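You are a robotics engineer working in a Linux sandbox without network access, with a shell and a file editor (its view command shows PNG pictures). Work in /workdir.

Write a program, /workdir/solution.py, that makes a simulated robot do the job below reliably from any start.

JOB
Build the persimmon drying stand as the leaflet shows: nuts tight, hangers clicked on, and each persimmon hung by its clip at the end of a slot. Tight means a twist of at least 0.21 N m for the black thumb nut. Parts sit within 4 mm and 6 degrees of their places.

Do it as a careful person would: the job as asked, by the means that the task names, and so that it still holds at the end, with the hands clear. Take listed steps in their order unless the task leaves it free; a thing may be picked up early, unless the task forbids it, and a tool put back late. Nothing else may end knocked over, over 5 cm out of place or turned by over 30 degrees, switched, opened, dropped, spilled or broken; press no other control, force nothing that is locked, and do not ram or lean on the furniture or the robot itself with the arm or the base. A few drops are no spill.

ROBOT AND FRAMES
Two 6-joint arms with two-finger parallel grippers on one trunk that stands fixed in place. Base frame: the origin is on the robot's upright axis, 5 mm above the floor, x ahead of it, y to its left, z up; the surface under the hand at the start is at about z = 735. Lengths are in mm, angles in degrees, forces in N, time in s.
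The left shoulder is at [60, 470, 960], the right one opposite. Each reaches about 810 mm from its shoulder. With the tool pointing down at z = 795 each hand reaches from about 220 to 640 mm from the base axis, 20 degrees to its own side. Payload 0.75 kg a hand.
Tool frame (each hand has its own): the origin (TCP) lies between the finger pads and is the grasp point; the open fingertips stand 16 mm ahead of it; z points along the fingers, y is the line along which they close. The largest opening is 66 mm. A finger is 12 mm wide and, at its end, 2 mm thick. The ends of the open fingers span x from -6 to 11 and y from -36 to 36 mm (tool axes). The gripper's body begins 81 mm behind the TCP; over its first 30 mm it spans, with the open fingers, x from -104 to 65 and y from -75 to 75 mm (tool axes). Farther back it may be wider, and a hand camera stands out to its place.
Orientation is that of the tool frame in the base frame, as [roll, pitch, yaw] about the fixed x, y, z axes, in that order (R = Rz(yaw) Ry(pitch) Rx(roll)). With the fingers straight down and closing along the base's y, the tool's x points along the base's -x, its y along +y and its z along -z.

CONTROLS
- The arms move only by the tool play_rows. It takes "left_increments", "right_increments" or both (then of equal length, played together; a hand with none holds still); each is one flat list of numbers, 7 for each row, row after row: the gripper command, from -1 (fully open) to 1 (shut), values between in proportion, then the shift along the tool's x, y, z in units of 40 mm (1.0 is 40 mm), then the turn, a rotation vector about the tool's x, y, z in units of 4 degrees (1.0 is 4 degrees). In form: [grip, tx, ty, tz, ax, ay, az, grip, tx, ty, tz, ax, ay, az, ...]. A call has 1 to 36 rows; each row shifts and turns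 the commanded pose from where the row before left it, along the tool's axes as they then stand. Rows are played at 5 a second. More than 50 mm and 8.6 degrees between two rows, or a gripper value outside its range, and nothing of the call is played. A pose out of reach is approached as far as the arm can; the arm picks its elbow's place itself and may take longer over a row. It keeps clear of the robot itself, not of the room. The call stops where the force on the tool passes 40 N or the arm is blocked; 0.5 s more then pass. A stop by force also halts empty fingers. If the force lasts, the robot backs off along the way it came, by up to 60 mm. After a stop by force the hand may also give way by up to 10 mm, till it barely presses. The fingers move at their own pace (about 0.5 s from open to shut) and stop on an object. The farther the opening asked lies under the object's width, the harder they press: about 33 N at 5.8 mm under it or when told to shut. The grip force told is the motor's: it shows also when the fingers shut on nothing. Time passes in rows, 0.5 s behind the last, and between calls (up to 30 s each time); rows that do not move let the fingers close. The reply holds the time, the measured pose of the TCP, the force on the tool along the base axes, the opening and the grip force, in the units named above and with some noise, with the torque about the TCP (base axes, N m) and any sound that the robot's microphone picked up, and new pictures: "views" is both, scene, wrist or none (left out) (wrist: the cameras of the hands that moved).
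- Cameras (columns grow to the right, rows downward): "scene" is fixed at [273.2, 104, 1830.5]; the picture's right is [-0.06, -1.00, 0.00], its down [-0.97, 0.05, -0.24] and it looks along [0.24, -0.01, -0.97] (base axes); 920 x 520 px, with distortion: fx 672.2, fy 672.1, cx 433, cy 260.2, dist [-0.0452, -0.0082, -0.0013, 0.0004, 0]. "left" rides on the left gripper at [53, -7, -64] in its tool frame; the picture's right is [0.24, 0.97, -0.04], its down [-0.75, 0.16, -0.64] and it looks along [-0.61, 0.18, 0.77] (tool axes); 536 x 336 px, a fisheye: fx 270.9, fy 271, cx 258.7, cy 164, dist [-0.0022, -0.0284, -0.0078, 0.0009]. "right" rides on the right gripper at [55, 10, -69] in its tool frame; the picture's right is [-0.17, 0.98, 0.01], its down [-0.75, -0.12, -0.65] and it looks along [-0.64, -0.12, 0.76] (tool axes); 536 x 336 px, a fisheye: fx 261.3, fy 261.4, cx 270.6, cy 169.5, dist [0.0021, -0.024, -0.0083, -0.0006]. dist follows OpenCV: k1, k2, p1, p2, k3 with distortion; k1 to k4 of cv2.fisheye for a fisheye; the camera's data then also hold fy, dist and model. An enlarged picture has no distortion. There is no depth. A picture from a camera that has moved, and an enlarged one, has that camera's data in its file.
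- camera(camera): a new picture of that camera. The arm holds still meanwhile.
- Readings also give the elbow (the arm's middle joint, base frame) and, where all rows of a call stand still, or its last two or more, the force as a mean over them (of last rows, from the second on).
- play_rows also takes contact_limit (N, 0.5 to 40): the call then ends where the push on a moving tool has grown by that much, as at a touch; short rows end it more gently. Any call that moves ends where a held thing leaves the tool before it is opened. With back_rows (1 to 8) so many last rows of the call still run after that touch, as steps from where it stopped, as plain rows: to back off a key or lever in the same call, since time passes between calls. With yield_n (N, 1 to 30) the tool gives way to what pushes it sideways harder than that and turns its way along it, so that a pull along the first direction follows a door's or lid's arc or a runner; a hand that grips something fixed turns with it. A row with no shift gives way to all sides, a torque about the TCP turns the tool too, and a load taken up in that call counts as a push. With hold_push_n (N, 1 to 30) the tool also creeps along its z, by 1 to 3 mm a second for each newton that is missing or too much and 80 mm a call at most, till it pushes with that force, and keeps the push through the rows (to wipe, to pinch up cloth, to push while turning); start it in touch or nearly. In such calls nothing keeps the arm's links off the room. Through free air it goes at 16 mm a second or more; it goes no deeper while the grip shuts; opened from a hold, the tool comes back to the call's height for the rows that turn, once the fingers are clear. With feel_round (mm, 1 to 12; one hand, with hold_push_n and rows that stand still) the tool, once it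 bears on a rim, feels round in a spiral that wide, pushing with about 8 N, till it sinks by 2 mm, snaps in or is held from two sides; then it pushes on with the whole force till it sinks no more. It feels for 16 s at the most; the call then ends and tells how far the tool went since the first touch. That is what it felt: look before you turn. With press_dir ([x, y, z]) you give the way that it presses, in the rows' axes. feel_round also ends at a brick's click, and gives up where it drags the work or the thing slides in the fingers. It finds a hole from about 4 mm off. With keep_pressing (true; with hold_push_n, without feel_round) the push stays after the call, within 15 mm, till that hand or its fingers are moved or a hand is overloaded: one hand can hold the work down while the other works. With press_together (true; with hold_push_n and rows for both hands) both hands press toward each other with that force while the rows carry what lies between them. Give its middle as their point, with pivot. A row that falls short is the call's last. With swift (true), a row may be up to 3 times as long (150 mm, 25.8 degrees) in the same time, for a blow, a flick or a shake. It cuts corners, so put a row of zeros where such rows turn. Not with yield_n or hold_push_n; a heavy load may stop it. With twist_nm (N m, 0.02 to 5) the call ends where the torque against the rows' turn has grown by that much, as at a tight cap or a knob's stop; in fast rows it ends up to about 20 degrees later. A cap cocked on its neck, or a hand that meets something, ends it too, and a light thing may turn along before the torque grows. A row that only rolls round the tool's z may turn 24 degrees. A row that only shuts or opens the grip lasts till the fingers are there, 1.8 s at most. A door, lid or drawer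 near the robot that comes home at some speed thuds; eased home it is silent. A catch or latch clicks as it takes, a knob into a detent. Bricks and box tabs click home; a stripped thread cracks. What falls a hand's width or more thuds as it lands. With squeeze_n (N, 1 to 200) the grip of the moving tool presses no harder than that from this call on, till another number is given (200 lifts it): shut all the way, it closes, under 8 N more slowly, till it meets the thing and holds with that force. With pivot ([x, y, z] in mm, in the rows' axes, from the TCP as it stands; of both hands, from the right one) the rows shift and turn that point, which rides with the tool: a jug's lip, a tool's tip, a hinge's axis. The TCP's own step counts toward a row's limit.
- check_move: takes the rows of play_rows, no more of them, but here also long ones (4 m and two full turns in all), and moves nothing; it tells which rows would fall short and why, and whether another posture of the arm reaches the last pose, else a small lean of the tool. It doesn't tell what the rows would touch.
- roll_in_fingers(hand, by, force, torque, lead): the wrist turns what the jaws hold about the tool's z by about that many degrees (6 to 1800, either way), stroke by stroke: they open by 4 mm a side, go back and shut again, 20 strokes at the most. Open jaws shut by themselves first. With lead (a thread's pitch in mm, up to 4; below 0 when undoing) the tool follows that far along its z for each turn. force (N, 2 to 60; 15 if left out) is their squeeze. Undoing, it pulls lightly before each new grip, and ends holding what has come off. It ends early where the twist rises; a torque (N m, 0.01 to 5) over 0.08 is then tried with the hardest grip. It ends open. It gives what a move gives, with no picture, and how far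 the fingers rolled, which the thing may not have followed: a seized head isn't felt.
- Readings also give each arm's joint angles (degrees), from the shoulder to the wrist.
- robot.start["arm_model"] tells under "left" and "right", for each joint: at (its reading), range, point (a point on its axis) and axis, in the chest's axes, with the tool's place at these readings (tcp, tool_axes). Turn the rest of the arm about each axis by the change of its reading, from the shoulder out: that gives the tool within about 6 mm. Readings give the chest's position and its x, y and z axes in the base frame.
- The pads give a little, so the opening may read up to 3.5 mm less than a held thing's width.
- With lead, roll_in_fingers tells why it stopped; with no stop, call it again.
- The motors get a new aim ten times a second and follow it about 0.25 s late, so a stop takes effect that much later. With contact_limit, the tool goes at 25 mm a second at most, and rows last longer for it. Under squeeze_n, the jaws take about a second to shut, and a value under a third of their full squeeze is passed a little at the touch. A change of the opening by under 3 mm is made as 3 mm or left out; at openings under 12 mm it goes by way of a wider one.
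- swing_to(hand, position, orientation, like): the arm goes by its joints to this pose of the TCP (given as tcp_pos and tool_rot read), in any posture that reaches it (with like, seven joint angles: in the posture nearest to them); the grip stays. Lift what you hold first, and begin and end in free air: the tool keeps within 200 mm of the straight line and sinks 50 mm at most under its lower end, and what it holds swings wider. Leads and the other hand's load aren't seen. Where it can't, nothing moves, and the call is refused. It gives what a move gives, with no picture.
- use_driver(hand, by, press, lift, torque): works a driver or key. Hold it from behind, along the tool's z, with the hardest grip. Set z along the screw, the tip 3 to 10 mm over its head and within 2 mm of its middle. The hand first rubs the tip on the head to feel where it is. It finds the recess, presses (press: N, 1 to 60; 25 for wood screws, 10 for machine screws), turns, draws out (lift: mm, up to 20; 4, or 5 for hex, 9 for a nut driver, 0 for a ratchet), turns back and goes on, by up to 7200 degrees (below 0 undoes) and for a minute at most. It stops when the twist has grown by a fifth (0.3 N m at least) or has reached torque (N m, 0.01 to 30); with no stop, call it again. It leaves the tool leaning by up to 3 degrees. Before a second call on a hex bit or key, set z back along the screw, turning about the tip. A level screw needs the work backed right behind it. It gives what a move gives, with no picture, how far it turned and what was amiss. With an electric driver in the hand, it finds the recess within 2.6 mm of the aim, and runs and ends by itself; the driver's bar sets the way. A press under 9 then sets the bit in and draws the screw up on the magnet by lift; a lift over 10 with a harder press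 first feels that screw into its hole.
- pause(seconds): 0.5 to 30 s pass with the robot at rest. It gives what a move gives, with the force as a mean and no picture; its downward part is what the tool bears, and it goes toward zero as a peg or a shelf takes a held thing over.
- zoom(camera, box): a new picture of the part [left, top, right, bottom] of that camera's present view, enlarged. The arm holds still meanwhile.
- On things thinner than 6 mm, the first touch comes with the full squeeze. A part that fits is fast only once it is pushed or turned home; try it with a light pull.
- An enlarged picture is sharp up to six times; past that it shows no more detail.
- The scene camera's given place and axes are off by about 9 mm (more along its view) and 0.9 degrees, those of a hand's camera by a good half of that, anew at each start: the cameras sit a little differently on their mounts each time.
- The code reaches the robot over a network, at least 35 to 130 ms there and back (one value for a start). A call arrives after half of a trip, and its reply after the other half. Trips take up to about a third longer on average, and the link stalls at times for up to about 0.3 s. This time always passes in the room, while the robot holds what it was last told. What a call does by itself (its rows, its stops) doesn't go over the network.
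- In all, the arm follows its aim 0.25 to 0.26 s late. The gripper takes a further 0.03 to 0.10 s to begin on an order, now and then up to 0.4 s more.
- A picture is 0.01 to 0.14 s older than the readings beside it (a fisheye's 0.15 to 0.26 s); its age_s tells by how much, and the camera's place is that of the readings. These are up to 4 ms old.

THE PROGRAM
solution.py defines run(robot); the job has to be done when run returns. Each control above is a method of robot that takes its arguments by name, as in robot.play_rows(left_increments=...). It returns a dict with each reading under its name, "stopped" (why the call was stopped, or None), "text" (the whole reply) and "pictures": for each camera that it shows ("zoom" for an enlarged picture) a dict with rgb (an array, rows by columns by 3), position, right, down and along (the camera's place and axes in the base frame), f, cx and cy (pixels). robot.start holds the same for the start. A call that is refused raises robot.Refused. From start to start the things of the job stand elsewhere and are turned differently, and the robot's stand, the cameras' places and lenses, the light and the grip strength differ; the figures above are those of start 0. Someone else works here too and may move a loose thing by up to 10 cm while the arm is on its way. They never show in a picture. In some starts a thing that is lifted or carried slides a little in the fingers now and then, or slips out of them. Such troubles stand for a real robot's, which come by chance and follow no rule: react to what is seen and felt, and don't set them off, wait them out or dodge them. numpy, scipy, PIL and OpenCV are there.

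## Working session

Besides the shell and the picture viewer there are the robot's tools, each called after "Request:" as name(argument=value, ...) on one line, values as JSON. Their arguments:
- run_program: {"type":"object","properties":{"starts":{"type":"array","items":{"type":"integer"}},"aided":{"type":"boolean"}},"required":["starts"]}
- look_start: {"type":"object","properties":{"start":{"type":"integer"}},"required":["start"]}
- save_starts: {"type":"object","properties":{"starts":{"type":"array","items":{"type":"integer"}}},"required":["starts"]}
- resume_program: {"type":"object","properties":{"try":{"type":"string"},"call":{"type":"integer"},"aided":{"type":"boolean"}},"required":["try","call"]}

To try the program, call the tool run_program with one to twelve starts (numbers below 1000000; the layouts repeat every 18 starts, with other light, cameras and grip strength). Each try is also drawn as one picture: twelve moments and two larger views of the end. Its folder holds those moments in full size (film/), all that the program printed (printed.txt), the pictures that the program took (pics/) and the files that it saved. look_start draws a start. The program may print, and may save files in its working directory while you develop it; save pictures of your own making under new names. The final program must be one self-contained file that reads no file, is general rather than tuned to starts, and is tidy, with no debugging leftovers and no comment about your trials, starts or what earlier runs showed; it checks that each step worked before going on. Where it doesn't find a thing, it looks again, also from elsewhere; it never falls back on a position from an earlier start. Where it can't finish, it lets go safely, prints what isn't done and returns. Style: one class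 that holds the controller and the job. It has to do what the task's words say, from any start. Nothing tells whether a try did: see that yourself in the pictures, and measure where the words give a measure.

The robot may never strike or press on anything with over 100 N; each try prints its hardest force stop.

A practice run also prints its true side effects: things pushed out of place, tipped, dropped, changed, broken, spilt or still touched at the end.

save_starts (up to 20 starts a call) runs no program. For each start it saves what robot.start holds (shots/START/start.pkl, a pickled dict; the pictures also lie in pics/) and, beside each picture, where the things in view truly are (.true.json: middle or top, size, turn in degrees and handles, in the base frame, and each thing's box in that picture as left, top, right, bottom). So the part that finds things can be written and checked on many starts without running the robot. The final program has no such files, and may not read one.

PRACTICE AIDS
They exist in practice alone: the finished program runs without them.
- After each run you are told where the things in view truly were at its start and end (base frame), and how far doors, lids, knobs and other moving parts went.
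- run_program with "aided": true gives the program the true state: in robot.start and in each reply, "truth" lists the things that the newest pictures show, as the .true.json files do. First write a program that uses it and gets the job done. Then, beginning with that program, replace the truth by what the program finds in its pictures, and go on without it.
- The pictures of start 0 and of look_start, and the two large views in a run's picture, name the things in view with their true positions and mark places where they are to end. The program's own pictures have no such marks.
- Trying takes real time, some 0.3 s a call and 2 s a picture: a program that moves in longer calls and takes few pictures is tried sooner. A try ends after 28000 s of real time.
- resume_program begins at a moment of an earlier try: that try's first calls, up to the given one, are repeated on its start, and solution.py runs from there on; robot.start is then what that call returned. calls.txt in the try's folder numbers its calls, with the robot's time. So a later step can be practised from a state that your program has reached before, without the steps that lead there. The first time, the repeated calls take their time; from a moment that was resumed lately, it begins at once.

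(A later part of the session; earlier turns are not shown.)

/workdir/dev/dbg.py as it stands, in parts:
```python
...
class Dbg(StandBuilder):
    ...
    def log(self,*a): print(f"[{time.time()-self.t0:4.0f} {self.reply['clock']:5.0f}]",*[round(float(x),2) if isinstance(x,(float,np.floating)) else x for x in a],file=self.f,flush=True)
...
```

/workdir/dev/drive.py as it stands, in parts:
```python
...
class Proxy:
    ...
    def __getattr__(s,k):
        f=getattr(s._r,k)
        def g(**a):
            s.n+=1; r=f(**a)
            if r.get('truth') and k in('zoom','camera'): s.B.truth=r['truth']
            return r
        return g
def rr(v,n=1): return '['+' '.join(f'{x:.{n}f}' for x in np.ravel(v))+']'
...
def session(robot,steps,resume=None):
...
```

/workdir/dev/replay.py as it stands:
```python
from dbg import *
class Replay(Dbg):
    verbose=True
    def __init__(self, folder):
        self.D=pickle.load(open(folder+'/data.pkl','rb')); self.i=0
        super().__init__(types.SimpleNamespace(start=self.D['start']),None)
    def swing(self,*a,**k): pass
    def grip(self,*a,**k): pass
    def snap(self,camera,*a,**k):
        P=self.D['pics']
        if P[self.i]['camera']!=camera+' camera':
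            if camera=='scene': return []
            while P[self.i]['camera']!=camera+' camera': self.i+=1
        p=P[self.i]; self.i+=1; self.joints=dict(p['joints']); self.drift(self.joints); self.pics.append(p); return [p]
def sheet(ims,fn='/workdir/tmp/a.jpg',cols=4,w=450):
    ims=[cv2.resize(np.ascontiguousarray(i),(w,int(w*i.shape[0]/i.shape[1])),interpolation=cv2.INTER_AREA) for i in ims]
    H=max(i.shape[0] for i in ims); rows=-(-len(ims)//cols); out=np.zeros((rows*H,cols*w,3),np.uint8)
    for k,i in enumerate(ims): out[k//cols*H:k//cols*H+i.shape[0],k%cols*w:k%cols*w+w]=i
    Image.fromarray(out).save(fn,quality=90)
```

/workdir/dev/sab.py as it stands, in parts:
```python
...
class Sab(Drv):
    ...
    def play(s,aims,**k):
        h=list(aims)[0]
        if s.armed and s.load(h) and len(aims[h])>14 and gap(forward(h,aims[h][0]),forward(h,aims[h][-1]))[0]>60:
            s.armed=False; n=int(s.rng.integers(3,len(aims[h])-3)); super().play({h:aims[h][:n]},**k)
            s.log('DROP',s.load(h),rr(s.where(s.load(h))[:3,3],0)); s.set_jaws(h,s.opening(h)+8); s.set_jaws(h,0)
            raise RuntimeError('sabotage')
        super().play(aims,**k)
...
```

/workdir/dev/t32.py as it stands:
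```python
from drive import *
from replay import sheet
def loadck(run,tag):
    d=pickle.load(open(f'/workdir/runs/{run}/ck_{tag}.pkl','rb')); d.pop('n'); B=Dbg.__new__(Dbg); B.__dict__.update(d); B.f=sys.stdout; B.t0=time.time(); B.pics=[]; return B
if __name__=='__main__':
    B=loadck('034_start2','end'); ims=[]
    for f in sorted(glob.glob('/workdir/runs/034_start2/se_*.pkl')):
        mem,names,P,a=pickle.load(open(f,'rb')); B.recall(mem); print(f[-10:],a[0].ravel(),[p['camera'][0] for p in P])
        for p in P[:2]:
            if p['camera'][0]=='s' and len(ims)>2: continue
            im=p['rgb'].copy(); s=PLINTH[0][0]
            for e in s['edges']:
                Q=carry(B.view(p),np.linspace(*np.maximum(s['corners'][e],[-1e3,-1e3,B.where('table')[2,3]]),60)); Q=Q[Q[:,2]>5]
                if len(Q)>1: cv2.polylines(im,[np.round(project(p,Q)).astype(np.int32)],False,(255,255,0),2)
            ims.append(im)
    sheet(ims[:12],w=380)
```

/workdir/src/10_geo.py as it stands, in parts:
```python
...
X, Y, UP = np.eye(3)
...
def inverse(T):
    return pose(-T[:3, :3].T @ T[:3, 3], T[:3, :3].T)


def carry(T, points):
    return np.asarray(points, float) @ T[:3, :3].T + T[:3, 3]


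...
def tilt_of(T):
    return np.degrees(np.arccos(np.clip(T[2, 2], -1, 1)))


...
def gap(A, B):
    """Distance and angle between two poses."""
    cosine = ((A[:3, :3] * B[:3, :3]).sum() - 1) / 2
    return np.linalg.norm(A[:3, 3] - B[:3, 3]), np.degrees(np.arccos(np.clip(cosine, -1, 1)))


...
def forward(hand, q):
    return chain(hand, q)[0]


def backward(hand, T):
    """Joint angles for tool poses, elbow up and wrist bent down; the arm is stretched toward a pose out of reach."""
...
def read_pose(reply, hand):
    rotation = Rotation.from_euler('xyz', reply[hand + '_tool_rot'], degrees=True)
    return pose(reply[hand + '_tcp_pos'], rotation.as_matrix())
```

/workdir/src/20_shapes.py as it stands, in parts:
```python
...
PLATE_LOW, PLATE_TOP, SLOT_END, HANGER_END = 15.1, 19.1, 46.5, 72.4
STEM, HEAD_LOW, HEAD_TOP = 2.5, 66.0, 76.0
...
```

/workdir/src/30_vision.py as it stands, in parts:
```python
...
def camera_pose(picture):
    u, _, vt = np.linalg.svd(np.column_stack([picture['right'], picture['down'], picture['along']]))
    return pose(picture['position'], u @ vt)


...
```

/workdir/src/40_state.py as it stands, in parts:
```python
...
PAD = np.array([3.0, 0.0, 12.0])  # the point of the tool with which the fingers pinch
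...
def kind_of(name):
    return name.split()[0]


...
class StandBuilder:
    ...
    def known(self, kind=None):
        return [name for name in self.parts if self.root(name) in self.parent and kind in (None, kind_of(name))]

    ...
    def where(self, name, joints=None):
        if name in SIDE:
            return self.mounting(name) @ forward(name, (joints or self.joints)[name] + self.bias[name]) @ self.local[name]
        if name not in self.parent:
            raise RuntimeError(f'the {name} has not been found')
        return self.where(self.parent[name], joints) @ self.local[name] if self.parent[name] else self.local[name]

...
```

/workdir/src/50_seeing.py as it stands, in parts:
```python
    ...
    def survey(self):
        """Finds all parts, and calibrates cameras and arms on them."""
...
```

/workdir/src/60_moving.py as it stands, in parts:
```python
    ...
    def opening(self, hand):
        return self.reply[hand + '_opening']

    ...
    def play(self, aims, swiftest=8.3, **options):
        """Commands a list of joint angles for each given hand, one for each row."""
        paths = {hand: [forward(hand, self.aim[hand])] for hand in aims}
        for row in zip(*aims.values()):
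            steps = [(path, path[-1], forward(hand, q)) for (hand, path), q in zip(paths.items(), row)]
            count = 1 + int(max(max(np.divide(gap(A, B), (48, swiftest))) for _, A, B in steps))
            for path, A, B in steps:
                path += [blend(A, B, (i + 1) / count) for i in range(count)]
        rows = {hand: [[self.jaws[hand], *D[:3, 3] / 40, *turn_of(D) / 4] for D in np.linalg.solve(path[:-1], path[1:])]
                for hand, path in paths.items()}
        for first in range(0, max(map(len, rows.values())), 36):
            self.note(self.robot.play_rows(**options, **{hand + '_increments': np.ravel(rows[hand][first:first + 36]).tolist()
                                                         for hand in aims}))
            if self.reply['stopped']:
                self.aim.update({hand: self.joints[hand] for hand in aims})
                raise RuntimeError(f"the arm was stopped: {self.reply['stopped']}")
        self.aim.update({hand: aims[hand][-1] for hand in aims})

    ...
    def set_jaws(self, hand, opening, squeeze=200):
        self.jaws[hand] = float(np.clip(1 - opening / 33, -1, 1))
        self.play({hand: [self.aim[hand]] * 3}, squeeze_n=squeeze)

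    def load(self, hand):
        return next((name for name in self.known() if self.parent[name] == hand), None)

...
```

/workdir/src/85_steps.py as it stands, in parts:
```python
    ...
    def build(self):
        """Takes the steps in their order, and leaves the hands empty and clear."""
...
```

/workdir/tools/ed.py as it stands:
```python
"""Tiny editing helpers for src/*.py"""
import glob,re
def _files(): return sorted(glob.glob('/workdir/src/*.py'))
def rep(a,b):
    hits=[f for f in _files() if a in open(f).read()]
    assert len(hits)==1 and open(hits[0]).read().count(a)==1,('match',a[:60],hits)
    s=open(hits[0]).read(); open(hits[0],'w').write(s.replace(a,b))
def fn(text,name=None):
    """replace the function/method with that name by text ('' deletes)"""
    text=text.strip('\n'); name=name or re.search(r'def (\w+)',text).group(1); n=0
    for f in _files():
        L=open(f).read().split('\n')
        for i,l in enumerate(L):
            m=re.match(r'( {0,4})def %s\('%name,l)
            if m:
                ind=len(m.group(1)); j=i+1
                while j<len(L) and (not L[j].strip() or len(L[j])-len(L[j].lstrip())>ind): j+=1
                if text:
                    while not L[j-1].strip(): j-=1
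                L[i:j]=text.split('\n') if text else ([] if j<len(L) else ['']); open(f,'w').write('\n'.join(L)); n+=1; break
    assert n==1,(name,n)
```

```bash
cd /workdir && cat > tmp/e14.py <<'E'
import sys; sys.path.insert(0,'/workdir/tools')
from ed import *
fn('''
    def is_proper(self, kind, grip):
        """A nut has to lie on the axis of the wrist that turns it; hangers go by their knobs, persimmons by their clips."""
        (x, y, z), lean = carry(grip, PAD * UP) / self.scale, 180 - tilt_of(grip)
        return {'nut': lean < 3.5 and np.hypot(x, y) < 2.2 and 5.5 < z < 14,
                'hanger': lean < 47 and z > PLATE_TOP,
                'persimmon': z > HEAD_LOW}.get(kind, True)
''')
E
python tmp/e14.py
cat > dev/sab2.py <<'E'
"""Practice of the recovery within the whole job: the fingers open in mid-carry."""
from drive import *
class Sab2(Drv):
    def play(s,aims,**k):
        h=list(aims)[0]; n=s.load(h)
        if n and n not in s.dropped and s.todo.get(kind_of(n)) and ('sole',) in s.fitted and len(aims[h])>14 and gap(forward(h,aims[h][0]),forward(h,aims[h][-1]))[0]>80:
            s.dropped.append(n)
            if s.rng.random()<s.todo[kind_of(n)]:
                m=int(s.rng.integers(6,min(len(aims[h]),34))); rob=s.robot; f=rob.__getattr__('play_rows'); g=float(1-(s.opening(h)+14)/33)
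                def cut(**a):
                    r=np.reshape(a[h+'_increments'],(-1,7)); r[-4:,0]=max(g,-1); a[h+'_increments']=r.ravel().tolist(); return f(**a)
                rob.play_rows=cut
                try: super().play({h:aims[h][:m]},**k)
                except RuntimeError: pass
                del rob.play_rows
                s.log('DROP',n,rr(s.where(n)[:3,3],0)); s.set_jaws(h,0); s.max_troubles+=1
                raise RuntimeError('sabotage')
        super().play(aims,**k)
def sabotage(B,**todo):
    B.__class__=Sab2; B.rng=np.random.default_rng(); B.todo=todo; B.dropped=[]
E
cat > solution.py <<'E'
import sys; sys.path.insert(0,'/workdir/dev')
from sab2 import *
def steps(B):
    sabotage(B,persimmon=0.7); B.tracepush=True; B.build()
def run(robot): session(robot,steps)
E
python -c "import solution"
```

```text
(no output)
```

Request:
run_program(starts=[108,115,118,124], aided=true)

```text
start 108: the program ran to its end; ended at 2205 s after 1413 calls; force stops 0; side effects: ps fruit was dropped, not set down; ps fruit was dropped, not set down; ps fruit was dropped, not set down; ps fruit was dropped, not set down; picture: runs/043_start108/film.png
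truly, at the start (base frame, mm): drying stand sole middle [538.0, 56.0, 749.0], turned -84.0 degrees; notched beam middle [398.0, 50.0, 747.0], turned -79.0 degrees; stand post middle [573.0, -191.0, 823.0], turned 97.0 degrees; stand post middle [639.0, -182.0, 823.0], turned -85.0 degrees; peeled persimmon middle [311.0, 169.0, 775.0], turned -62.0 degrees; peeled persimmon middle [465.0, 280.0, 775.0], turned -94.0 degrees; peeled persimmon middle [555.0, 303.0, 775.0], turned -99.0 degrees; peeled persimmon middle [331.0, 339.0, 775.0], turned -117.0 degrees; peeled persimmon middle [441.0, 408.0, 775.0], turned -70.0 degrees; peeled persimmon middle [609.0, 424.0, 775.0], turned -100.0 degrees; black thumb nut middle [454.0, -174.0, 744.0], turned -118.0 degrees; black thumb nut middle [499.0, -218.0, 744.0], turned -41.0 degrees; green fruit hanger middle [366.0, -255.0, 753.0], turned 0.0 degrees; green fruit hanger middle [557.0, -324.0, 753.0], turned 21.0 degrees; green fruit hanger middle [666.0, -331.0, 753.0], turned -20.0 degrees; post block middle [606.0, -187.0, 749.0], turned -83.0 degrees
truly, at the end (base frame, mm): drying stand sole middle [343.0, -2.0, 749.0], turned -90.0 degrees; notched beam middle [343.0, -1.0, 885.0], turned -90.0 degrees; stand post middle [342.0, -144.0, 823.0], turned -91.0 degrees; stand post middle [344.0, 141.0, 823.0], turned -1.0 degrees; peeled persimmon middle [291.0, -77.0, 868.0], turned 173.0 degrees; peeled persimmon middle [292.0, 75.0, 868.0], turned 18.0 degrees; peeled persimmon middle [394.0, -78.0, 868.0], turned -101.0 degrees; peeled persimmon middle [394.0, -1.0, 868.0], turned 100.0 degrees; peeled persimmon middle [395.0, 74.0, 868.0], turned -158.0 degrees; peeled persimmon middle [291.0, -2.0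, 868.0], turned -71.0 degrees; black thumb nut middle [342.0, -144.0, 905.0], turned 90.0 degrees; black thumb nut middle [344.0, 141.0, 905.0], turned 33.0 degrees; green fruit hanger middle [342.0, -77.0, 893.0], turned -90.0 degrees; green fruit hanger middle [343.0, -1.0, 893.0], turned 90.0 degrees; green fruit hanger middle [343.0, 75.0, 893.0], turned 90.0 degrees
act: the fingers did not close on the nut 1
act: sabotage
act: sabotage
act: the persimmon 5 has slipped
act: sabotage
act: the persimmon 1 has slipped
act: sabotage
act: sabotage
act: the persimmon 4 has slipped
act: sabotage
act: the arm was stopped: stopped in row 16 (left hand): the held thing left the tool; the commanded pose is now the measured one
act: the persimmon 3 has slipped

start 115: the program ran to its end; ended at 2201 s after 1401 calls; force stops 1, the hardest at 49 N; side effects: ps fruit was dropped, not set down; ps fruit was dropped, not set down; ps fruit was dropped, not set down; ps fruit was dropped, not set down; picture: runs/043_start115/film.png
truly, at the start (base frame, mm): drying stand sole middle [573.0, -14.0, 747.0], turned -95.0 degrees; notched beam middle [425.0, 7.0, 745.0], turned -99.0 degrees; stand post middle [509.0, -242.0, 820.0], turned 77.0 degrees; stand post middle [575.0, -256.0, 820.0], turned -99.0 degrees; peeled persimmon middle [345.0, 175.0, 773.0], turned -118.0 degrees; peeled persimmon middle [504.0, 230.0, 773.0], turned -112.0 degrees; peeled persimmon middle [639.0, 201.0, 773.0], turned -126.0 degrees; peeled persimmon middle [379.0, 349.0, 773.0], turned -55.0 degrees; peeled persimmon middle [509.0, 326.0, 773.0], turned -79.0 degrees; peeled persimmon middle [602.0, 345.0, 773.0], turned -108.0 degrees; black thumb nut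 middle [370.0, -193.0, 741.0], turned -60.0 degrees; black thumb nut middle [377.0, -296.0, 741.0], turned -118.0 degrees; green fruit hanger middle [452.0, -395.0, 750.0], turned -20.0 degrees; green fruit hanger middle [544.0, -384.0, 750.0], turned 6.0 degrees; green fruit hanger middle [685.0, -411.0, 750.0], turned 11.0 degrees; post block middle [542.0, -249.0, 747.0], turned -103.0 degrees
truly, at the end (base frame, mm): drying stand sole middle [343.0, 35.0, 747.0], turned -89.0 degrees; notched beam middle [344.0, 34.0, 882.0], turned -89.0 degrees; stand post middle [345.0, -107.0, 821.0], turned 90.0 degrees; stand post middle [342.0, 176.0, 821.0], turned -90.0 degrees; peeled persimmon middle [293.0, 34.0, 866.0], turned -26.0 degrees; peeled persimmon middle [583.0, 217.0, 762.0], turned -167.0 degrees; peeled persimmon middle [396.0, -41.0, 865.0], turned -153.0 degrees; peeled persimmon middle [395.0, 109.0, 865.0], turned -28.0 degrees; peeled persimmon middle [395.0, 34.0, 865.0], turned -170.0 degrees; peeled persimmon middle [293.0, -40.0, 866.0], turned -5.0 degrees; black thumb nut middle [343.0, 176.0, 902.0], turned 95.0 degrees; black thumb nut middle [346.0, -107.0, 902.0], turned -100.0 degrees; green fruit hanger middle [345.0, -41.0, 890.0], turned -90.0 degrees; green fruit hanger middle [344.0, 34.0, 890.0], turned 90.0 degrees; green fruit hanger middle [344.0, 110.0, 890.0], turned 90.0 degrees
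act: the nut 1 is askew in the fingers
act: the nut 2 is askew in the fingers
act: sabotage
act: the arm was stopped: stopped in row 10 (left hand): the held thing left the tool; the commanded pose is now the measured one
act: sabotage
act: the persimmon 4 has slipped
act: sabotage
act: the arm was stopped: stopped in row 7 (right hand): the force on the tool passed its limit at 49 N (the readings are from after the stop); the commanded pose is now the measured one
act: the persimmon 1 has slipped
act: sabotage
act: the persimmon 6 has slipped
act: sabotage

start 118: the program ran to its end; ended at 2174 s after 1355 calls; force stops 0; side effects: none; picture: runs/043_start118/film.png
truly, at the start (base frame, mm): drying stand sole middle [566.0, 6.0, 748.0], turned -80.0 degrees; notched beam middle [409.0, 13.0, 746.0], turned -80.0 degrees; stand post middle [648.0, -217.0, 819.0], turned -88.0 degrees; stand post middle [713.0, -212.0, 819.0], turned 95.0 degrees; peeled persimmon middle [324.0, 104.0, 773.0], turned -95.0 degrees; peeled persimmon middle [417.0, 264.0, 773.0], turned -71.0 degrees; peeled persimmon middle [566.0, 269.0, 773.0], turned -70.0 degrees; peeled persimmon middle [416.0, 397.0, 773.0], turned -75.0 degrees; peeled persimmon middle [480.0, 333.0, 773.0], turned -72.0 degrees; peeled persimmon middle [573.0, 356.0, 773.0], turned -61.0 degrees; black thumb nut middle [344.0, -126.0, 743.0], turned -120.0 degrees; black thumb nut middle [431.0, -231.0, 743.0], turned -99.0 degrees; green fruit hanger middle [418.0, -352.0, 751.0], turned -13.0 degrees; green fruit hanger middle [572.0, -331.0, 751.0], turned -1.0 degrees; green fruit hanger middle [697.0, -378.0, 751.0], turned 28.0 degrees
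truly, at the end (base frame, mm): drying stand sole middle [351.0, 1.0, 748.0], turned -88.0 degrees; notched beam middle [351.0, 1.0, 878.0], turned -88.0 degrees; stand post middle [357.0, -136.0, 819.0], turned -179.0 degrees; stand post middle [346.0, 137.0, 819.0], turned -179.0 degrees; peeled persimmon middle [298.0, 72.0, 862.0], turned -120.0 degrees; peeled persimmon middle [403.0, -70.0, 862.0], turned -47.0 degrees; peeled persimmon middle [400.0, 2.0, 862.0], turned -132.0 degrees; peeled persimmon middle [304.0, -74.0, 862.0], turned -109.0 degrees; peeled persimmon middle [398.0, 75.0, 862.0], turned -145.0 degrees; peeled persimmon middle [301.0, -1.0, 862.0], turned -88.0 degrees; black thumb nut middle [346.0, 137.0, 898.0], turned -17.0 degrees; black thumb nut middle [357.0, -136.0, 898.0], turned 75.0 degrees; green fruit hanger middle [354.0, -72.0, 886.0], turned -88.0 degrees; green fruit hanger middle [351.0, 1.0, 886.0], turned 92.0 degrees; green fruit hanger middle [348.0, 74.0, 886.0], turned 92.0 degrees
act: sabotage
act: the arm was stopped: stopped in row 8 (left hand): the held thing left the tool; the commanded pose is now the measured one
act: sabotage
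act: the persimmon 5 or its slot is not to be seen
act: the persimmon 5 or its slot is not to be seen
act: the persimmon 5 or its slot is not to be seen
act: the persimmon 5 or its slot is not to be seen
act: sabotage

start 124: the program ran to its end; ended at 2360 s after 1253 calls; force stops 0; side effects: none; picture: runs/043_start124/film.png
truly, at the start (base frame, mm): drying stand sole middle [566.0, -1.0, 760.0], turned -97.0 degrees; notched beam middle [425.0, 5.0, 757.0], turned -90.0 degrees; stand post middle [538.0, -249.0, 833.0], turned 87.0 degrees; stand post middle [604.0, -252.0, 833.0], turned 176.0 degrees; peeled persimmon middle [363.0, 212.0, 786.0], turned -127.0 degrees; peeled persimmon middle [523.0, 241.0, 786.0], turned -82.0 degrees; peeled persimmon middle [651.0, 213.0, 786.0], turned -101.0 degrees; peeled persimmon middle [471.0, 313.0, 786.0], turned -67.0 degrees; peeled persimmon middle [558.0, 339.0, 786.0], turned -84.0 degrees; peeled persimmon middle [658.0, 359.0, 786.0], turned -93.0 degrees; black thumb nut middle [404.0, -214.0, 754.0], turned -59.0 degrees; black thumb nut middle [351.0, -148.0, 754.0], turned -112.0 degrees; green fruit hanger middle [417.0, -389.0, 763.0], turned 0.0 degrees; green fruit hanger middle [503.0, -394.0, 763.0], turned 1.0 degrees; green fruit hanger middle [593.0, -416.0, 763.0], turned 4.0 degrees; post block middle [571.0, -251.0, 760.0], turned -93.0 degrees
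truly, at the end (base frame, mm): drying stand sole middle [341.0, 1.0, 760.0], turned -90.0 degrees; notched beam middle [343.0, 1.0, 894.0], turned -90.0 degrees; stand post middle [343.0, -139.0, 833.0], turned 91.0 degrees; stand post middle [342.0, 142.0, 833.0], turned 179.0 degrees; peeled persimmon middle [394.0, 2.0, 877.0], turned -36.0 degrees; peeled persimmon middle [394.0, -73.0, 877.0], turned -81.0 degrees; peeled persimmon middle [400.0, -47.0, 928.0], turned -148.0 degrees; peeled persimmon middle [393.0, 76.0, 877.0], turned -132.0 degrees; peeled persimmon middle [569.0, 334.0, 786.0], turned -84.0 degrees; peeled persimmon middle [658.0, 359.0, 786.0], turned -93.0 degrees; black thumb nut middle [344.0, -139.0, 914.0], turned 157.0 degrees; black thumb nut middle [343.0, 142.0, 914.0], turned -146.0 degrees; green fruit hanger middle [343.0, -74.0, 902.0], turned -90.0 degrees; green fruit hanger middle [343.0, 1.0, 902.0], turned -90.0 degrees; green fruit hanger middle [343.0, 76.0, 902.0], turned 91.0 degrees
act: sabotage
act: sabotage
act: the persimmon 3 has slipped
act: sabotage
act: the persimmon 5 is not where it was
act: the persimmon 5 is not where it was
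act: sabotage
act: the persimmon 5 cannot be moved
act: the persimmon 5 cannot be moved
act: the persimmon 5 cannot be moved
act: the persimmon 5 cannot be moved
```

```bash
cd /workdir && tools/sum 043 | grep -v sabotage | sed 's/persimmon/p/g; s/TROUBLE [a-z_]* /! /; s/; the commanded.*//' | cut -c1-110
```

```text
== 043_start108 last: CK inspection  [2603  2205]
149 ! the fingers did not close on the nut 1
171 FOUND nut 1 [451.3 -265.1 735.6] 0.01 [3.2 -0.1 0.0 0.1 0.0]
1169 DROP p 6 [507 245 858]
1187 FOUND p 6 [431.6 337.0 764.4] 90.01 [8.6 1.4 -0.6 0.0 0.0]
1276 DROP p 5 [565 268 855]
1293 FOUND p 5 [581.6 279.9 764.5] 90.01 [8.0 -1.0 -0.5 0.0 -5.0]
1335 ! the p 5 has slipped
1346 LOAD p 5 True [-0.4 76.3 -0.7] tilt 20.62 [7.9 -1.4 -0.0 0.0 0.6]
1464 DROP p 1 [469 103 922]
1533 FOUND p 1 [417.1 297.5 776.3] 109.88 [8.5 0.1 1.7 0.0 -1.1]
1569 ! the p 1 has slipped
1574 LOAD p 1 True [0.5 117.0 -0.7] tilt 9.31 [8.9 -0.3 -0.2 0.0 0.3]
1644 DROP p 2 [496 303 818]
1661 FOUND p 2 [466.2 374.3 735.9] 0.01 [8.2 -0.7 1.1 0.0 0.0]
1771 DROP p 4 [392 358 942]
1786 FOUND p 4 [384.7 442.8 776.5] 109.15 [8.8 -0.7 2.4 0.0 -1.9]
1813 ! the p 4 has slipped
1818 LOAD p 4 True [-0.0 -111.6 0.1] tilt 12.7 [8.9 0.4 -0.2 0.0 -0.3]
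1904 DROP p 3 [540 236 974]
1924 FOUND p 3 [576.8 318.3 736.0] 0.0 [7.8 -1.7 1.1 0.0 0.0]
1963 !  row 16 (left hand): the held thing left the tool
1975 FOUND p 3 [511.6 273.5 764.7] 90.0 [8.6 0.3 -0.3 0.0 0.0]
2002 ! the p 3 has slipped
2013 LOAD p 3 True [-0.2 85.2 0.2] tilt 3.95 [8.2 0.3 -0.7 0.0 -0.1]
== 043_start115 last: CK p_0_-1  [2616  2201]
136 FOUND hanger 3 [691.4 -415.5 731.9] 0.01 [6.4 -4.5 -1.2 0.3 0.0]
670 ! the nut 1 is askew in the fingers
684 LOAD nut 1 True [0.5 -0.4 2.7] tilt 1.05 [5.6 -2.2 -1.0 5.0 0.1]
948 ! the nut 2 is askew in the fingers
960 LOAD nut 2 True [-0.2 -0.2 -1.0] tilt 0.36 [5.4 -2.6 -0.4 -13.6 -0.6]
1429 DROP p 3 [518 138 832]
1454 FOUND p 3 [525.3 210.6 733.3] 0.03 [5.3 -2.4 0.1 0.0 0.0]
1498 !  row 10 (left hand): the held thing left the tool
1521 FOUND p 3 [523.8 210.8 733.8] 0.03 [4.9 -2.2 0.7 0.0 0.0]
1628 DROP p 4 [380 341 987]
1648 FOUND p 4 [350.4 317.3 768.9] 96.89 [5.5 -2.2 2.1 0.0 -0.1]
1684 ! the p 4 has slipped
1695 LOAD p 4 True [0.5 -69.3 -0.7] tilt 44.71 [6.2 -1.8 0.8 0.0 -0.3]
1775 DROP p 1 [227 -46 925]
1793 FOUND p 1 [187.5 4.7 775.8] 109.29 [5.8 -2.3 3.7 0.0 0.3]
1842 !  row 7 (right hand): the force on the tool passed its limit at 49 N (the readings are from after the st
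1928 ! the p 1 has slipped
1940 LOAD p 1 True [-0.3 98.8 0.1] tilt 9.79 [4.9 -2.0 2.6 0.0 -0.2]
2031 DROP p 6 [471 465 967]
2046 FOUND p 6 [493.3 455.9 755.0] 68.0 [4.7 -2.6 1.9 0.0 -1.0]
2070 ! the p 6 has slipped
2075 LOAD p 6 True [0.9 -46.3 -0.1] tilt 24.03 [5.4 -3.0 1.0 0.0 0.0]
2151 DROP p 2 [600 471 962]
2165 FOUND p 2 [613.0 470.4 735.8] 0.02 [5.0 -3.6 2.6 0.0 0.0]
2201 !  row 19 (left hand): the held thing left the tool
2201 ENDED too many troubles
== 043_start118 last: CK inspection  [2496  2174]
1239 DROP p 4 [444 190 812]
1259 FOUND p 4 [410.7 259.8 733.3] 0.03 [-4.3 -3.2 -1.2 0.0 0.0]
1304 !  row 8 (left hand): the held thing left the tool
1329 FOUND p 4 [411.6 259.6 733.3] 0.03 [-4.4 -3.4 -1.1 0.0 0.0]
1588 DROP p 5 [424 189 973]
1608 FOUND p 5 [433.1 262.9 733.4] 0.04 [-4.9 -3.1 -1.0 0.0 0.0]
1670 ! the p 5 or its slot is not to be seen
1690 LOAD p 5 True [-0.0 -0.0 -0.0] tilt 0.34 [-6.8 0.2 -1.3 0.0 0.3]
1706 ! the p 5 or its slot is not to be seen
1727 LOAD p 5 True [0.1 -0.1 -0.3] tilt 0.6 [-6.9 0.4 -1.3 0.0 -0.4]
1742 ! the p 5 or its slot is not to be seen
1763 LOAD p 5 True [0.0 -0.0 -0.3] tilt 0.41 [-7.7 1.0 -1.7 0.0 0.4]
1778 ! the p 5 or its slot is not to be seen
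1799 LOAD p 5 True [-0.1 0.0 -0.0] tilt 0.61 [-7.2 0.2 -2.1 0.0 -0.4]
1931 DROP p 2 [529 233 979]
1951 FOUND p 2 [560.7 336.9 733.0] 0.02 [-4.3 -5.1 -1.3 0.0 0.0]
== 043_start124 last: CK p_1_1  [2871  2359]
1193 DROP p 2 [391 211 994]
1214 FOUND p 2 [344.0 280.2 744.7] 0.01 [4.0 -0.8 -1.7 0.0 0.0]
1329 DROP p 3 [474 96 859]
1352 FOUND p 3 [497.3 119.3 772.9] 90.01 [6.3 0.0 -2.1 0.0 -4.0]
1408 ! the p 3 has slipped
1420 LOAD p 3 True [0.1 76.6 -0.2] tilt 13.5 [5.1 -1.1 -1.5 0.0 -0.5]
1542 DROP p 5 [303 -54 938]
1602 FOUND p 5 [431.0 -26.8 799.6] 90.01 [43.1 7.0 -77.4 0.0 89.0]
1642 ! the p 5 is not where it was
1730 FOUND p 5 [416.4 -27.6 799.5] 90.01 [38.6 9.2 -77.5 0.0 89.0]
1769 ! the p 5 is not where it was
2065 FOUND p 5 NOT
2099 DROP p 6 [573 333 944]
2277 FOUND p 5 [717.8 16.6 750.0] 30.0 [79.4 -339.9 -1.7 0.0 30.0]
2294 FOUND p 6 [571.7 334.2 744.0] 0.01 [2.8 0.2 -2.4 0.0 0.0]
2294 ! the p 5 cannot be moved
2327 ! the p 5 cannot be moved
2338 ! the p 5 cannot be moved
2348 ! the p 5 cannot be moved
2359 ! the p 5 cannot be moved
2359 ENDED too many troubles
```

```bash
cd /workdir && cat > tools/win <<'E'
#!/bin/bash
# win RUN t0 t1 : log lines between two robot times
/workdir/tools/lg /workdir/runs/$1/log.txt | awk -v a=$2 -v b=$3 '{ if (match($0,/\|[0-9]+ /)) t=substr($0,RSTART+1,RLENGTH-2)+0; if (t>=a && t<=b) print }' | grep -v -E "REPLY|CK trouble|refreshed"
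E
chmod +x tools/win; W=230 tools/win 043_start115 1455 1560; echo; W=230 tools/win 043_start118 1260 1305
```

```text
p 3@254l:0.92 |1487 look p 3 d[-0.3 0.1 0.0]0.2 e[5.0 -2.3 0.7 0.0 0.0]
|1492 settle 3 [-0.2 0.4 -5.9] [-0.0 -0.5 0.5] 0.26
|1498 TROUBLE hang_p the arm was stopped: stopped in row 10 (left hand): the held thing left the tool; the commanded pose is now the measured one
|1507 FIND p 3
|1521 FOUND p 3 [523.8 210.8 733.8] 0.03 [4.9 -2.2 0.7 0.0 0.0]
|1521 GRASP p 3 left lean 15 w 15.75 [524 211 734]
p 3@264l:0.92 |1554 look p 3 d[-0.4 -0.2 0.0]0.0 e[4.4 -2.4 1.1 0.0 0.0]
|1558 settle 2 [1.2 -1.3 -3.2] [0.0 0.2 0.4] 0.15

p 4@189l:0.89 |1291 look p 4 d[0.3 -0.0 0.0]0.2 e[-3.9 -3.2 -1.1 0.0 0.0]
|1296 settle 2 [-3.3 -5.2 -3.6] [0.3 0.2 0.4] 0.1
p 4@190l:0.87 |1301 look p 4 d[0.2 -0.0 0.2]0.3 e[-5.0 -3.6 -0.9 0.0 0.4]
|1304 TROUBLE hang_p the arm was stopped: stopped in row 8 (left hand): the held thing left the tool; the commanded pose is now the measured one
```

```bash
cd /workdir && W=200 tools/win 043_start115 1790 1930; echo; W=260 tools/win 043_start118 1500 1710 | grep -v -E "^\|[0-9]+ +[lr] " | tail -22; ls runs/043_start115/ck_tr* | tr '\n' ' '
```

```text
|1793 FOUND p 1 [187.5 4.7 775.8] 109.29 [5.8 -2.3 3.7 0.0 0.3]
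|1793 GRASP p 1 right lean 85 w 56.7 [187 5 776]
0 0 p 1@324r,325l,326s:0.80 0 |1837 look p 1 d[-0.0 0.0 0.0]0.0 e[5.8 -2.3 3.9 0.0 0.3]
|1842 TROUBLE hang_p the arm was stopped: stopped in row 7 (right hand): the force on the tool passed its limit at 49 N (the readings are from after the stop); the commanded pose is now the measured o
|1852 GRASP p 1 right lean 100 w 56.7 [188 5 776]
p 1@334r:0.57 0 |1877 look p 1 d[0.9 -1.2 0.0]0.7 e[5.9 -2.9 5.1 0.0 -0.7]
|1887 settle 7 [0.3 1.1 0.4] [-0.2 0.6 -0.0] 0.58
p 1@335r:0.67 0 |1892 look p 1 d[-0.6 -0.1 1.5]0.8 e[5.4 -2.8 3.9 0.0 -2.2]
p 1@336r:0.85 0 |1901 look p 1 d[0.0 -0.1 0.2]0.7 e[5.2 -2.4 3.7 0.0 -1.2]
|1906 settle 4 [2.2 1.9 -5.3] [-0.7 -0.2 -0.3] 0.2
p 1@337l,338r,339s:0.86 0 |1911 look p 1 d[2.0 1.3 1.1]2.2 e[4.5 -3.3 4.5 0.0 -2.4]
|1911 GRASP p 1 right lean 30 w 15.75 [352 -263 766]
p 1@340r:0.77 0 |1920 look p 1 d[1.1 -1.6 0.4]1.9 e[5.6 -4.8 3.6 0.0 -0.5]
|1923 settle 1 [-2.3 4.1 0.0] [-0.4 0.5 0.2] 0.27
0 0 0 0 |1928 look
|1928 TROUBLE hang_p the p 1 has slipped

p 3@234l,235r:0.80 0 hanger 1@234l,235r:0.79 0 |1542 look p 3 d[-0.1 0.2 0.1]0.2 e[-6.2 -2.5 -2.2 0.0 -0.8] hanger 1 d[-0.0 0.0 -0.0]0.0 e[-5.8 -2.0 -2.0 -0.4 0.2]
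|1549 creep 8 [-0.7 0.2 -0.2] 0.21
p 3@236l,237r,238s:0.86 0 hanger 1@236l,237r,238s:0.76 0 |1554 look p 3 d[0.6 -0.4 -0.1]0.4 e[-5.3 -2.5 -1.5 0.0 0.3] hanger 1 d[-0.1 -0.1 0.0]0.1 e[-6.0 -2.2 -1.9 -0.4 0.2]
|1554 CONFIRM ('p', 1, 1) [0.1 -0.7 1.6] [0.4 -0.1 0.3]
|1554 CK p_1_1 1015
|1554 GRASP p 5 left lean 20 w 15.15 [413 393 733]
p 5@239l:0.89 |1570 look p 5 d[0.1 0.1 0.1]0.1 e[-3.0 -3.9 -1.1 0.0 0.2]
|1575 settle 3 [-1.1 1.3 -5.6] [-0.6 -0.0 0.5] 0.04
p 5@240l:0.87 |1580 look p 5 d[-0.4 -0.1 0.8]0.3 e[-2.6 -3.4 -1.7 0.0 0.1]
|1588 DROP p 5 [424 189 973]
|1590 TROUBLE hang_p sabotage
|1596 FIND p 5
|1608 FOUND p 5 [433.1 262.9 733.4] 0.04 [-4.9 -3.1 -1.0 0.0 0.0]
|1608 GRASP p 5 left lean 20 w 15.15 [433 263 733]
p 5@250l:0.90 |1644 look p 5 d[0.4 0.1 0.0]0.1 e[-4.4 -3.0 -1.0 0.0 0.0]
|1649 settle 2 [-1.5 -0.6 -4.8] [0.3 0.0 0.2] 0.34
p 5@251l:0.90 |1654 look p 5 d[0.0 -0.2 1.0]0.2 e[-4.7 -2.9 -2.3 0.0 0.3]
p 5@252l,253r:0.81 0 0 0 |1670 look p 5 d[0.2 -0.1 -0.2]0.1 e[-7.3 -0.7 -0.4 0.0 0.2]
|1670 TROUBLE hang_p the p 5 or its slot is not to be seen
|1690 LOAD p 5 True [-0.0 -0.0 -0.0] tilt 0.34 [-6.8 0.2 -1.3 0.0 0.3]
p 5@264l,265r:0.81 0 0 0 |1706 look p 5 d[0.3 -0.0 -0.4]0.1 e[-7.3 0.1 -1.2 0.0 -0.6]
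|1706 TROUBLE hang_p the p 5 or its slot is not to be seen
runs/043_start115/ck_trouble1047.pkl runs/043_start115/ck_trouble1078.pkl runs/043_start115/ck_trouble1147.pkl runs/043_start115/ck_trouble1171.pkl runs/043_start115/ck_trouble1219.pkl runs/043_start115/ck_trouble1289.pkl runs/043_start115/ck_trouble1312.pkl runs/043_start115/ck_trouble1379.pkl runs/043_start115/ck_trouble1401.pkl runs/043_start115/ck_trouble370.pkl runs/043_start115/ck_trouble585.pkl runs/043_start115/ck_trouble942.pkl runs/043_start115/ck_trouble969.pkl 
```

```bash
cd /workdir/dev && cat lk.py; W=250 ../tools/win 043_start118 1799 1880 | tail -12; grep -h "CONFIRM" ../runs/043_start118/log.txt | tail -12 | cut -c1-100
```

```text
"""lk.py run:id[:name] ... : refit a logged look, draw met (green) and unmet (red) marks"""
from t32 import *
import core
def refit(run,i,name=None,least=.05):
    tag=sorted(glob.glob(f'/workdir/runs/{run}/ck_*.pkl'))[0].split('ck_')[-1][:-4]
    C=loadck(run,tag); mem,n,P=pickle.load(open(f'/workdir/runs/{run}/lk_{int(i):03d}.pkl','rb')); C.recall(mem); C.quiet=1; name=[x for x in n if x.startswith(name or '')][0]
    rec=[]; last={}; o,m=core.outline,core.match_edges
    def o2(p,*a,**k):
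        r=o(p,*a,**k)
        if len(r['points'])>=12: rec.append((p,r))
        return r
    def m2(*a):
        r=m(*a); last.update(met=r[2],rec=list(rec),state=r[0]); rec.clear(); return r
    core.outline,core.match_edges=o2,m2; q=C.fit([name],P,least=least); core.outline,core.match_edges=o,m
    ims=[]; k=0
    for p,r in last.get('rec',[]):
        im=p['rgb'].copy(); met=last['met'][k:k+len(r['points'])]; k+=len(met)
        for (u,v),g,s in zip(r['pixels'],met,r['sides']): cv2.circle(im,(int(u),int(v)),2 if s[0]!=s[1] else 1,(int(255*(1-g)),int(255*g),255*int(g<.2)),-1)
        ims.append(im[::-1,::-1])
    print(run,i,name,round(q,2),round(float(last['state']@last['state']),1) if last else None,(C.local[name]-mem[1][name])[:3,3].round(1)); return ims
if __name__=='__main__': sheet([im for a in sys.argv[1:] for im in refit(*a.split(':'))],w=390)
|1799 LOAD p 5 True [-0.1 0.0 -0.0] tilt 0.61 [-7.2 0.2 -2.1 0.0 -0.4]
p 5@293l:0.83 0 |1814 look p 5 d[-0.0 0.0 0.0]0.1 e[-6.3 -4.2 -2.1 0.0 -0.9]
|1817 settle 1 [0.9 -0.5 -5.5] [0.3 -0.1 -0.5] 0.09
p 5@294l,295r,296s:0.88 |1822 look p 5 d[0.8 -0.3 1.3]0.4 e[-5.4 -4.5 1.0 0.0 0.3]
|1830 GRASP p 5 left lean 15 w 15.15 [532 117 734]
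p 5@304l:0.95 |1840 look p 5 d[-0.3 -0.1 0.2]0.1 e[-6.6 -4.2 -0.4 0.0 0.1]
|1847 settle 5 [-0.3 -0.2 -6.1] [-0.4 0.1 -0.5] 0.11
p 5@305l:0.88 |1853 look p 5 d[-1.8 0.6 1.7]0.5 e[-5.8 -4.3 -1.8 0.0 -0.6]
p 5@306l,307r:0.77 0 hanger 3@306l,307r:0.62 0 |1870 look p 5 d[0.2 0.2 0.3]0.4 e[-7.9 -0.1 -2.0 0.0 0.4] hanger 3 d[0.0 0.0 0.0]0.1 e[-7.5 -2.1 -1.9 -0.4 0.1]
p 5@308l,309r:0.76 0 hanger 3@308l,309r:0.67 0 |1873 look p 5 d[-0.0 0.0 0.1]0.1 e[-7.4 -0.6 -2.4 0.0 0.4] hanger 3 d[0.0 -0.0 -0.0]0.0 e[-7.6 -2.1 -1.9 -0.5 0.1]
|1880 creep 8 [0.1 0.8 -0.8] 0.35
p 5@310l,311r:0.76 0 hanger 3@310l,311r:0.66 0 |1880 look p 5 d[-0.0 0.1 0.0]0.1 e[-8.1 -0.9 -2.1 0.0 -0.8] hanger 3 d[0.0 -0.0 -0.0]0.0 e[-7.6 -2.1 -1.9 -0.4 0.1]
[1591  1412] CONFIRM ('persimmon', -1, 1) [0.3 -0.5 1.7] [-0.1 -0.5 -0.1]
[1675  1487] CONFIRM ('persimmon', 0, 1) [0.3 -0.7 1.7] [0.6 -0.1 -0.1]
[1752  1554] CONFIRM ('persimmon', 1, 1) [0.1 -0.7 1.6] [0.4 -0.1 0.3]
[2187  1896] CONFIRM ('persimmon', -1, -1) [-0.4 0.3 1.8] [0.2 0.9 -0.1]
[2347  2030] CONFIRM ('persimmon', 0, -1) [-0.3 -0.1 1.8] [0.1 0.8 -0.4]
[2436  2102] CONFIRM ('persimmon', 1, -1) [-0.4 -0.1 1.9] [-0.5 0.3 0.2]
[2449  2118] CONFIRM ('persimmon', -1, 1) [0.3 -0.5 1.8] [-0.3 -0.7 0.1]
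[2458  2129] CONFIRM ('persimmon', 0, 1) [0.2 -0.7 1.8] [0.9 -0.5 -0.4]
[2464  2135] CONFIRM ('persimmon', 1, 1) [0.2 -0.7 1.7] [0.7 0.4 0.1]
[2474  2147] CONFIRM ('persimmon', -1, -1) [-0.3 0.3 1.7] [-0.2 0.9 -0.2]
[2483  2158] CONFIRM ('persimmon', 0, -1) [-0.3 -0.1 1.8] [-0.2 0.7 -0.5]
[2493  2169] CONFIRM ('persimmon', 1, -1) [-0.1 -0.2 1.7] [-0.1 0.7 0.1]
```

```bash
cd /workdir/dev && python lk.py 043_start118:252:hanger 043_start118:306:hanger 043_start118:236:pers && ls ../runs/043_start118/lk_* | tail -3
```

```text
043_start118 252 hanger 3 0.45 1.7 [0. 0. 0.]
043_start118 306 hanger 3 0.61 3.0 [0. 0. 0.]
043_start118 236 persimmon 3 0.84 3.6 [ 0.5 -0.2 -0.2]
../runs/043_start118/lk_360.pkl
../runs/043_start118/lk_362.pkl
../runs/043_start118/lk_364.pkl
```

View /workdir/tmp/a.jpg

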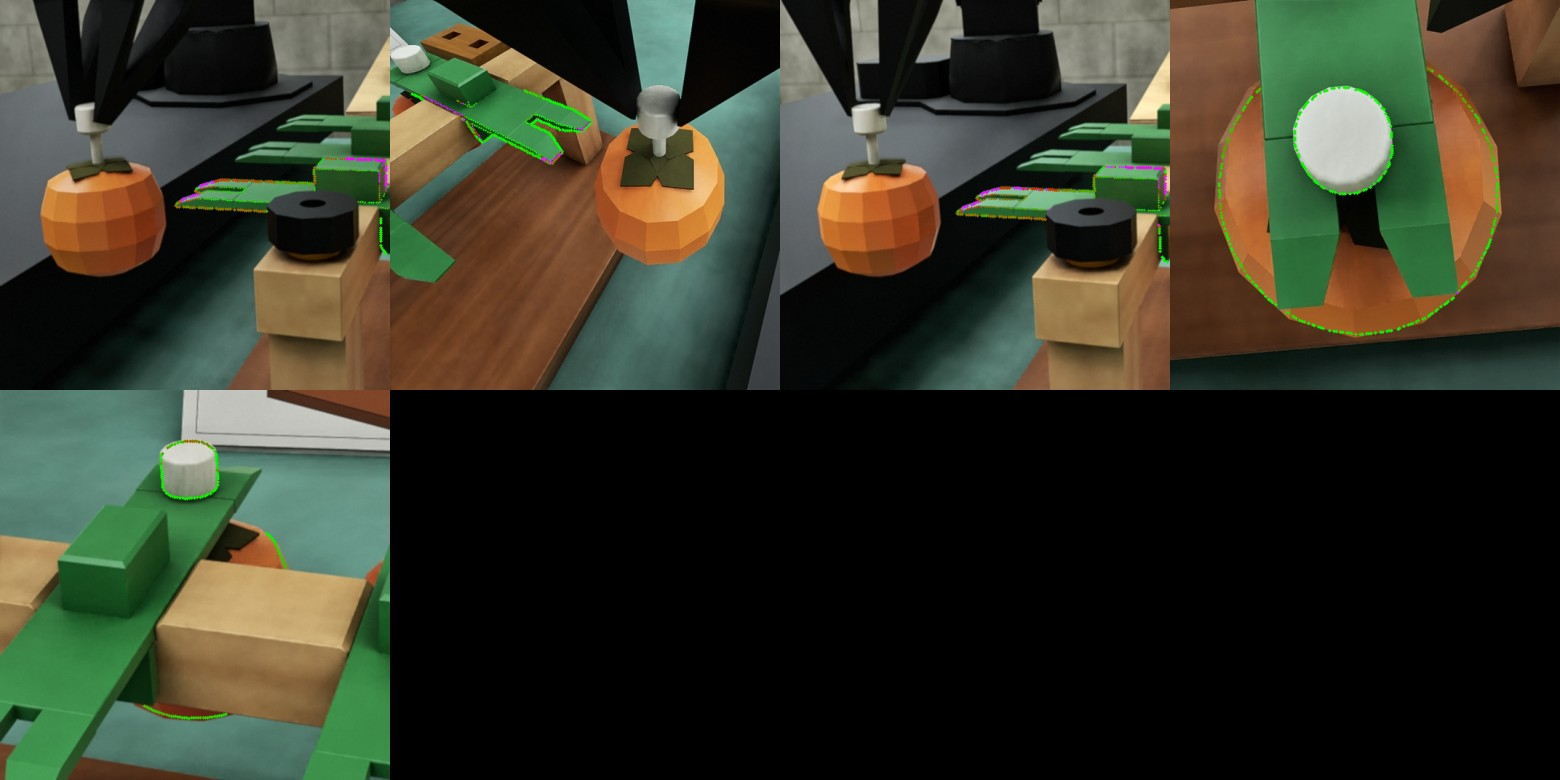

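```bash
cd /workdir/dev && cat > t66.py <<'E'
from t32 import *
import json
B=loadck('043_start124','hanger_1'); D=pickle.load(open('../runs/043_start124/survey.pkl','rb')); st=D['start']
L=inverse(read_pose(st,'left'))@camera_pose(st['pictures']['left'])
print([ (n,B.where(n)[:3,3].round()) for n in B.known('persimmon')], B.bias['left'])
for n in (780,796,813,820):
    p=json.load(open(f'../runs/042_start124/pics/{n}_zoom.json')); T=camera_pose(p)@inverse(L); q=backward('left',T); B.joints['left']=q; W=B.where('left')
    print(n,q.round(1),'pad',carry(W,PAD).round(1),'ahead',carry(W,PAD+50*UP).round(1),'z',W[:3,2].round(2))
E
python t66.py; grep -h -A3 "GRASP persimmon 2" ../runs/043_start124/log.txt | cut -c1-160 | head -4;  W=200 ../tools/win 043_start115 625 672
```

```text
[('persimmon 1', array([528., 241., 745.])), ('persimmon 2', array([339., 283., 746.])), ('persimmon 3', array([476., 313., 745.])), ('persimmon 4', array([661., 359., 745.])), ('persimmon 5', array([655., 214., 745.])), ('persimmon 6', array([562., 338., 745.]))] [ 0.65  0.16  0.47 -1.73 -1.05  1.36]
780 [-45.6  35.5  79.7  44.6  69.9  68.1] pad [512.9 215.1 880.5] ahead [536.4 236.4 841.9] z [ 0.47  0.43 -0.77]
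796 [-45.5  35.7  79.8  44.6  70.6  69.9] pad [511.  218.3 878.7] ahead [534.  240.3 840.1] z [ 0.46  0.44 -0.77]
813 [-10.2  33.3  87.9 -38.7  61.2 -80.7] pad [522.7 269.4 849.9] ahead [521.9 240.8 808.8] z [-0.02 -0.57 -0.82]
820 [-13.6  33.8  85.2 -38.7  60.4 -84. ] pad [527.2 239.6 858.6] ahead [526.9 210.9 817.6] z [-0.01 -0.57 -0.82]
[ 198   153] GRASP persimmon 2 left lean 10 w 15.6 [367 211 745]
persimmon 2@40l:0.89 [ 206   166] look persimmon 2 d[0.1 0.1 0.1]0.0 e[4.6 -0.9 -1.6 0.0 0.1]
[ 208   170] settle 1 [0.0 1.6 -6.1] [-0.1 0.0 -0.6] 0.14
persimmon 2@41l:0.79 persimmon 2@41l:0.00 [ 213   175] look persimmon 2 d[0.4 -0.1 0.6]0.2 e[4.4 -0.1 -1.5 0.0 -0.6]
|625     l [348.3 29.8 876.4] lag [0.10 -0.32 -0.17 -0.08 -0.24 0.18] F [-0 0 6] o 28.6 
|626     l [348.3 29.8 876.4] lag [0.10 -0.32 -0.17 -0.08 -0.24 0.18] F [0 0 5] o 28.6 
|626     l [348.5 29.3 876.3] lag [0.08 0.03 0.01 0.07 0.01 0.11] F [2 -3 13] o 28.6 
|627     l [348.5 29.6 876.3] lag [0.06 0.42 0.16 0.09 0.08 0.09] F [-0 0 12] o 28.6 
|628     l [348.4 29.7 876.2] lag [0.07 0.72 0.46 0.03 0.02 0.13] F [1 -2 15] o 28.6 
|629     l [348.4 29.7 876.2] lag [0.12 -0.46 -0.24 -0.02 -0.12 0.03] F [-3 6 8] o 28.6 
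|629 push 13 0.36 [-0.5 -0.0 -0.4]
beam@109l,110r,111s:0.84 0 sole@109l,110r,111s:0.89 0 0 post 2@109l,110r,111s:0.74 0 |633 look beam d[0.1 -0.1 0.4]0.2 e[5.4 -2.2 -1.1 -0.2 0.2] sole d[-0.2 -0.4 -0.1]0.1 e[5.9 -2.5 -1.9 -0.1 0.1] pos
|633 CONFIRM ('beam',) [0.6 0.2 0.9] [-0.2 0.1 -0.0]
|633 CK beam 348
|633 GRASP nut 1 right lean 0 w 29.93 [383 -298 732]
nut 1@112r:0.70 0 |643 look nut 1 d[-0.4 0.0 0.1]0.2 e[5.5 -2.4 -0.6 -0.2 0.0]
|647 settle 2 [-2.3 -0.8 -6.5] [-0.1 0.4 -0.1] 0.22
nut 1@113r:0.72 0 |651 look nut 1 d[-1.5 0.5 3.6]1.3 e[6.0 -4.1 0.6 9.1 1.1]
nut 1@114r:0.76 0 0 0 beam@114r:0.83 0 |663 look nut 1 d[-0.5 -0.0 0.6]1.0 e[5.5 -2.4 0.4 8.9 -0.2] beam d[-0.0 0.0 -0.0]0.0 e[5.1 -2.8 -1.1 0.1 0.2]
nut 1@115r,116l:0.83 0 post 2@115r,116l:0.85 0 beam@115r,116l:0.81 0 |666 look nut 1 d[-0.2 -0.1 0.2]0.7 e[5.2 -3.4 -0.8 7.5 -0.4] post 2 d[0.0 0.0 0.1]0.0 e[6.2 -3.2 0.0 0.1 0.2] beam d[-0.2 0.0 0.0]
|670 creep 4 [-0.3 -0.4 -0.7] 0.1
|670 TROUBLE start_nut the nut 1 is askew in the fingers
```

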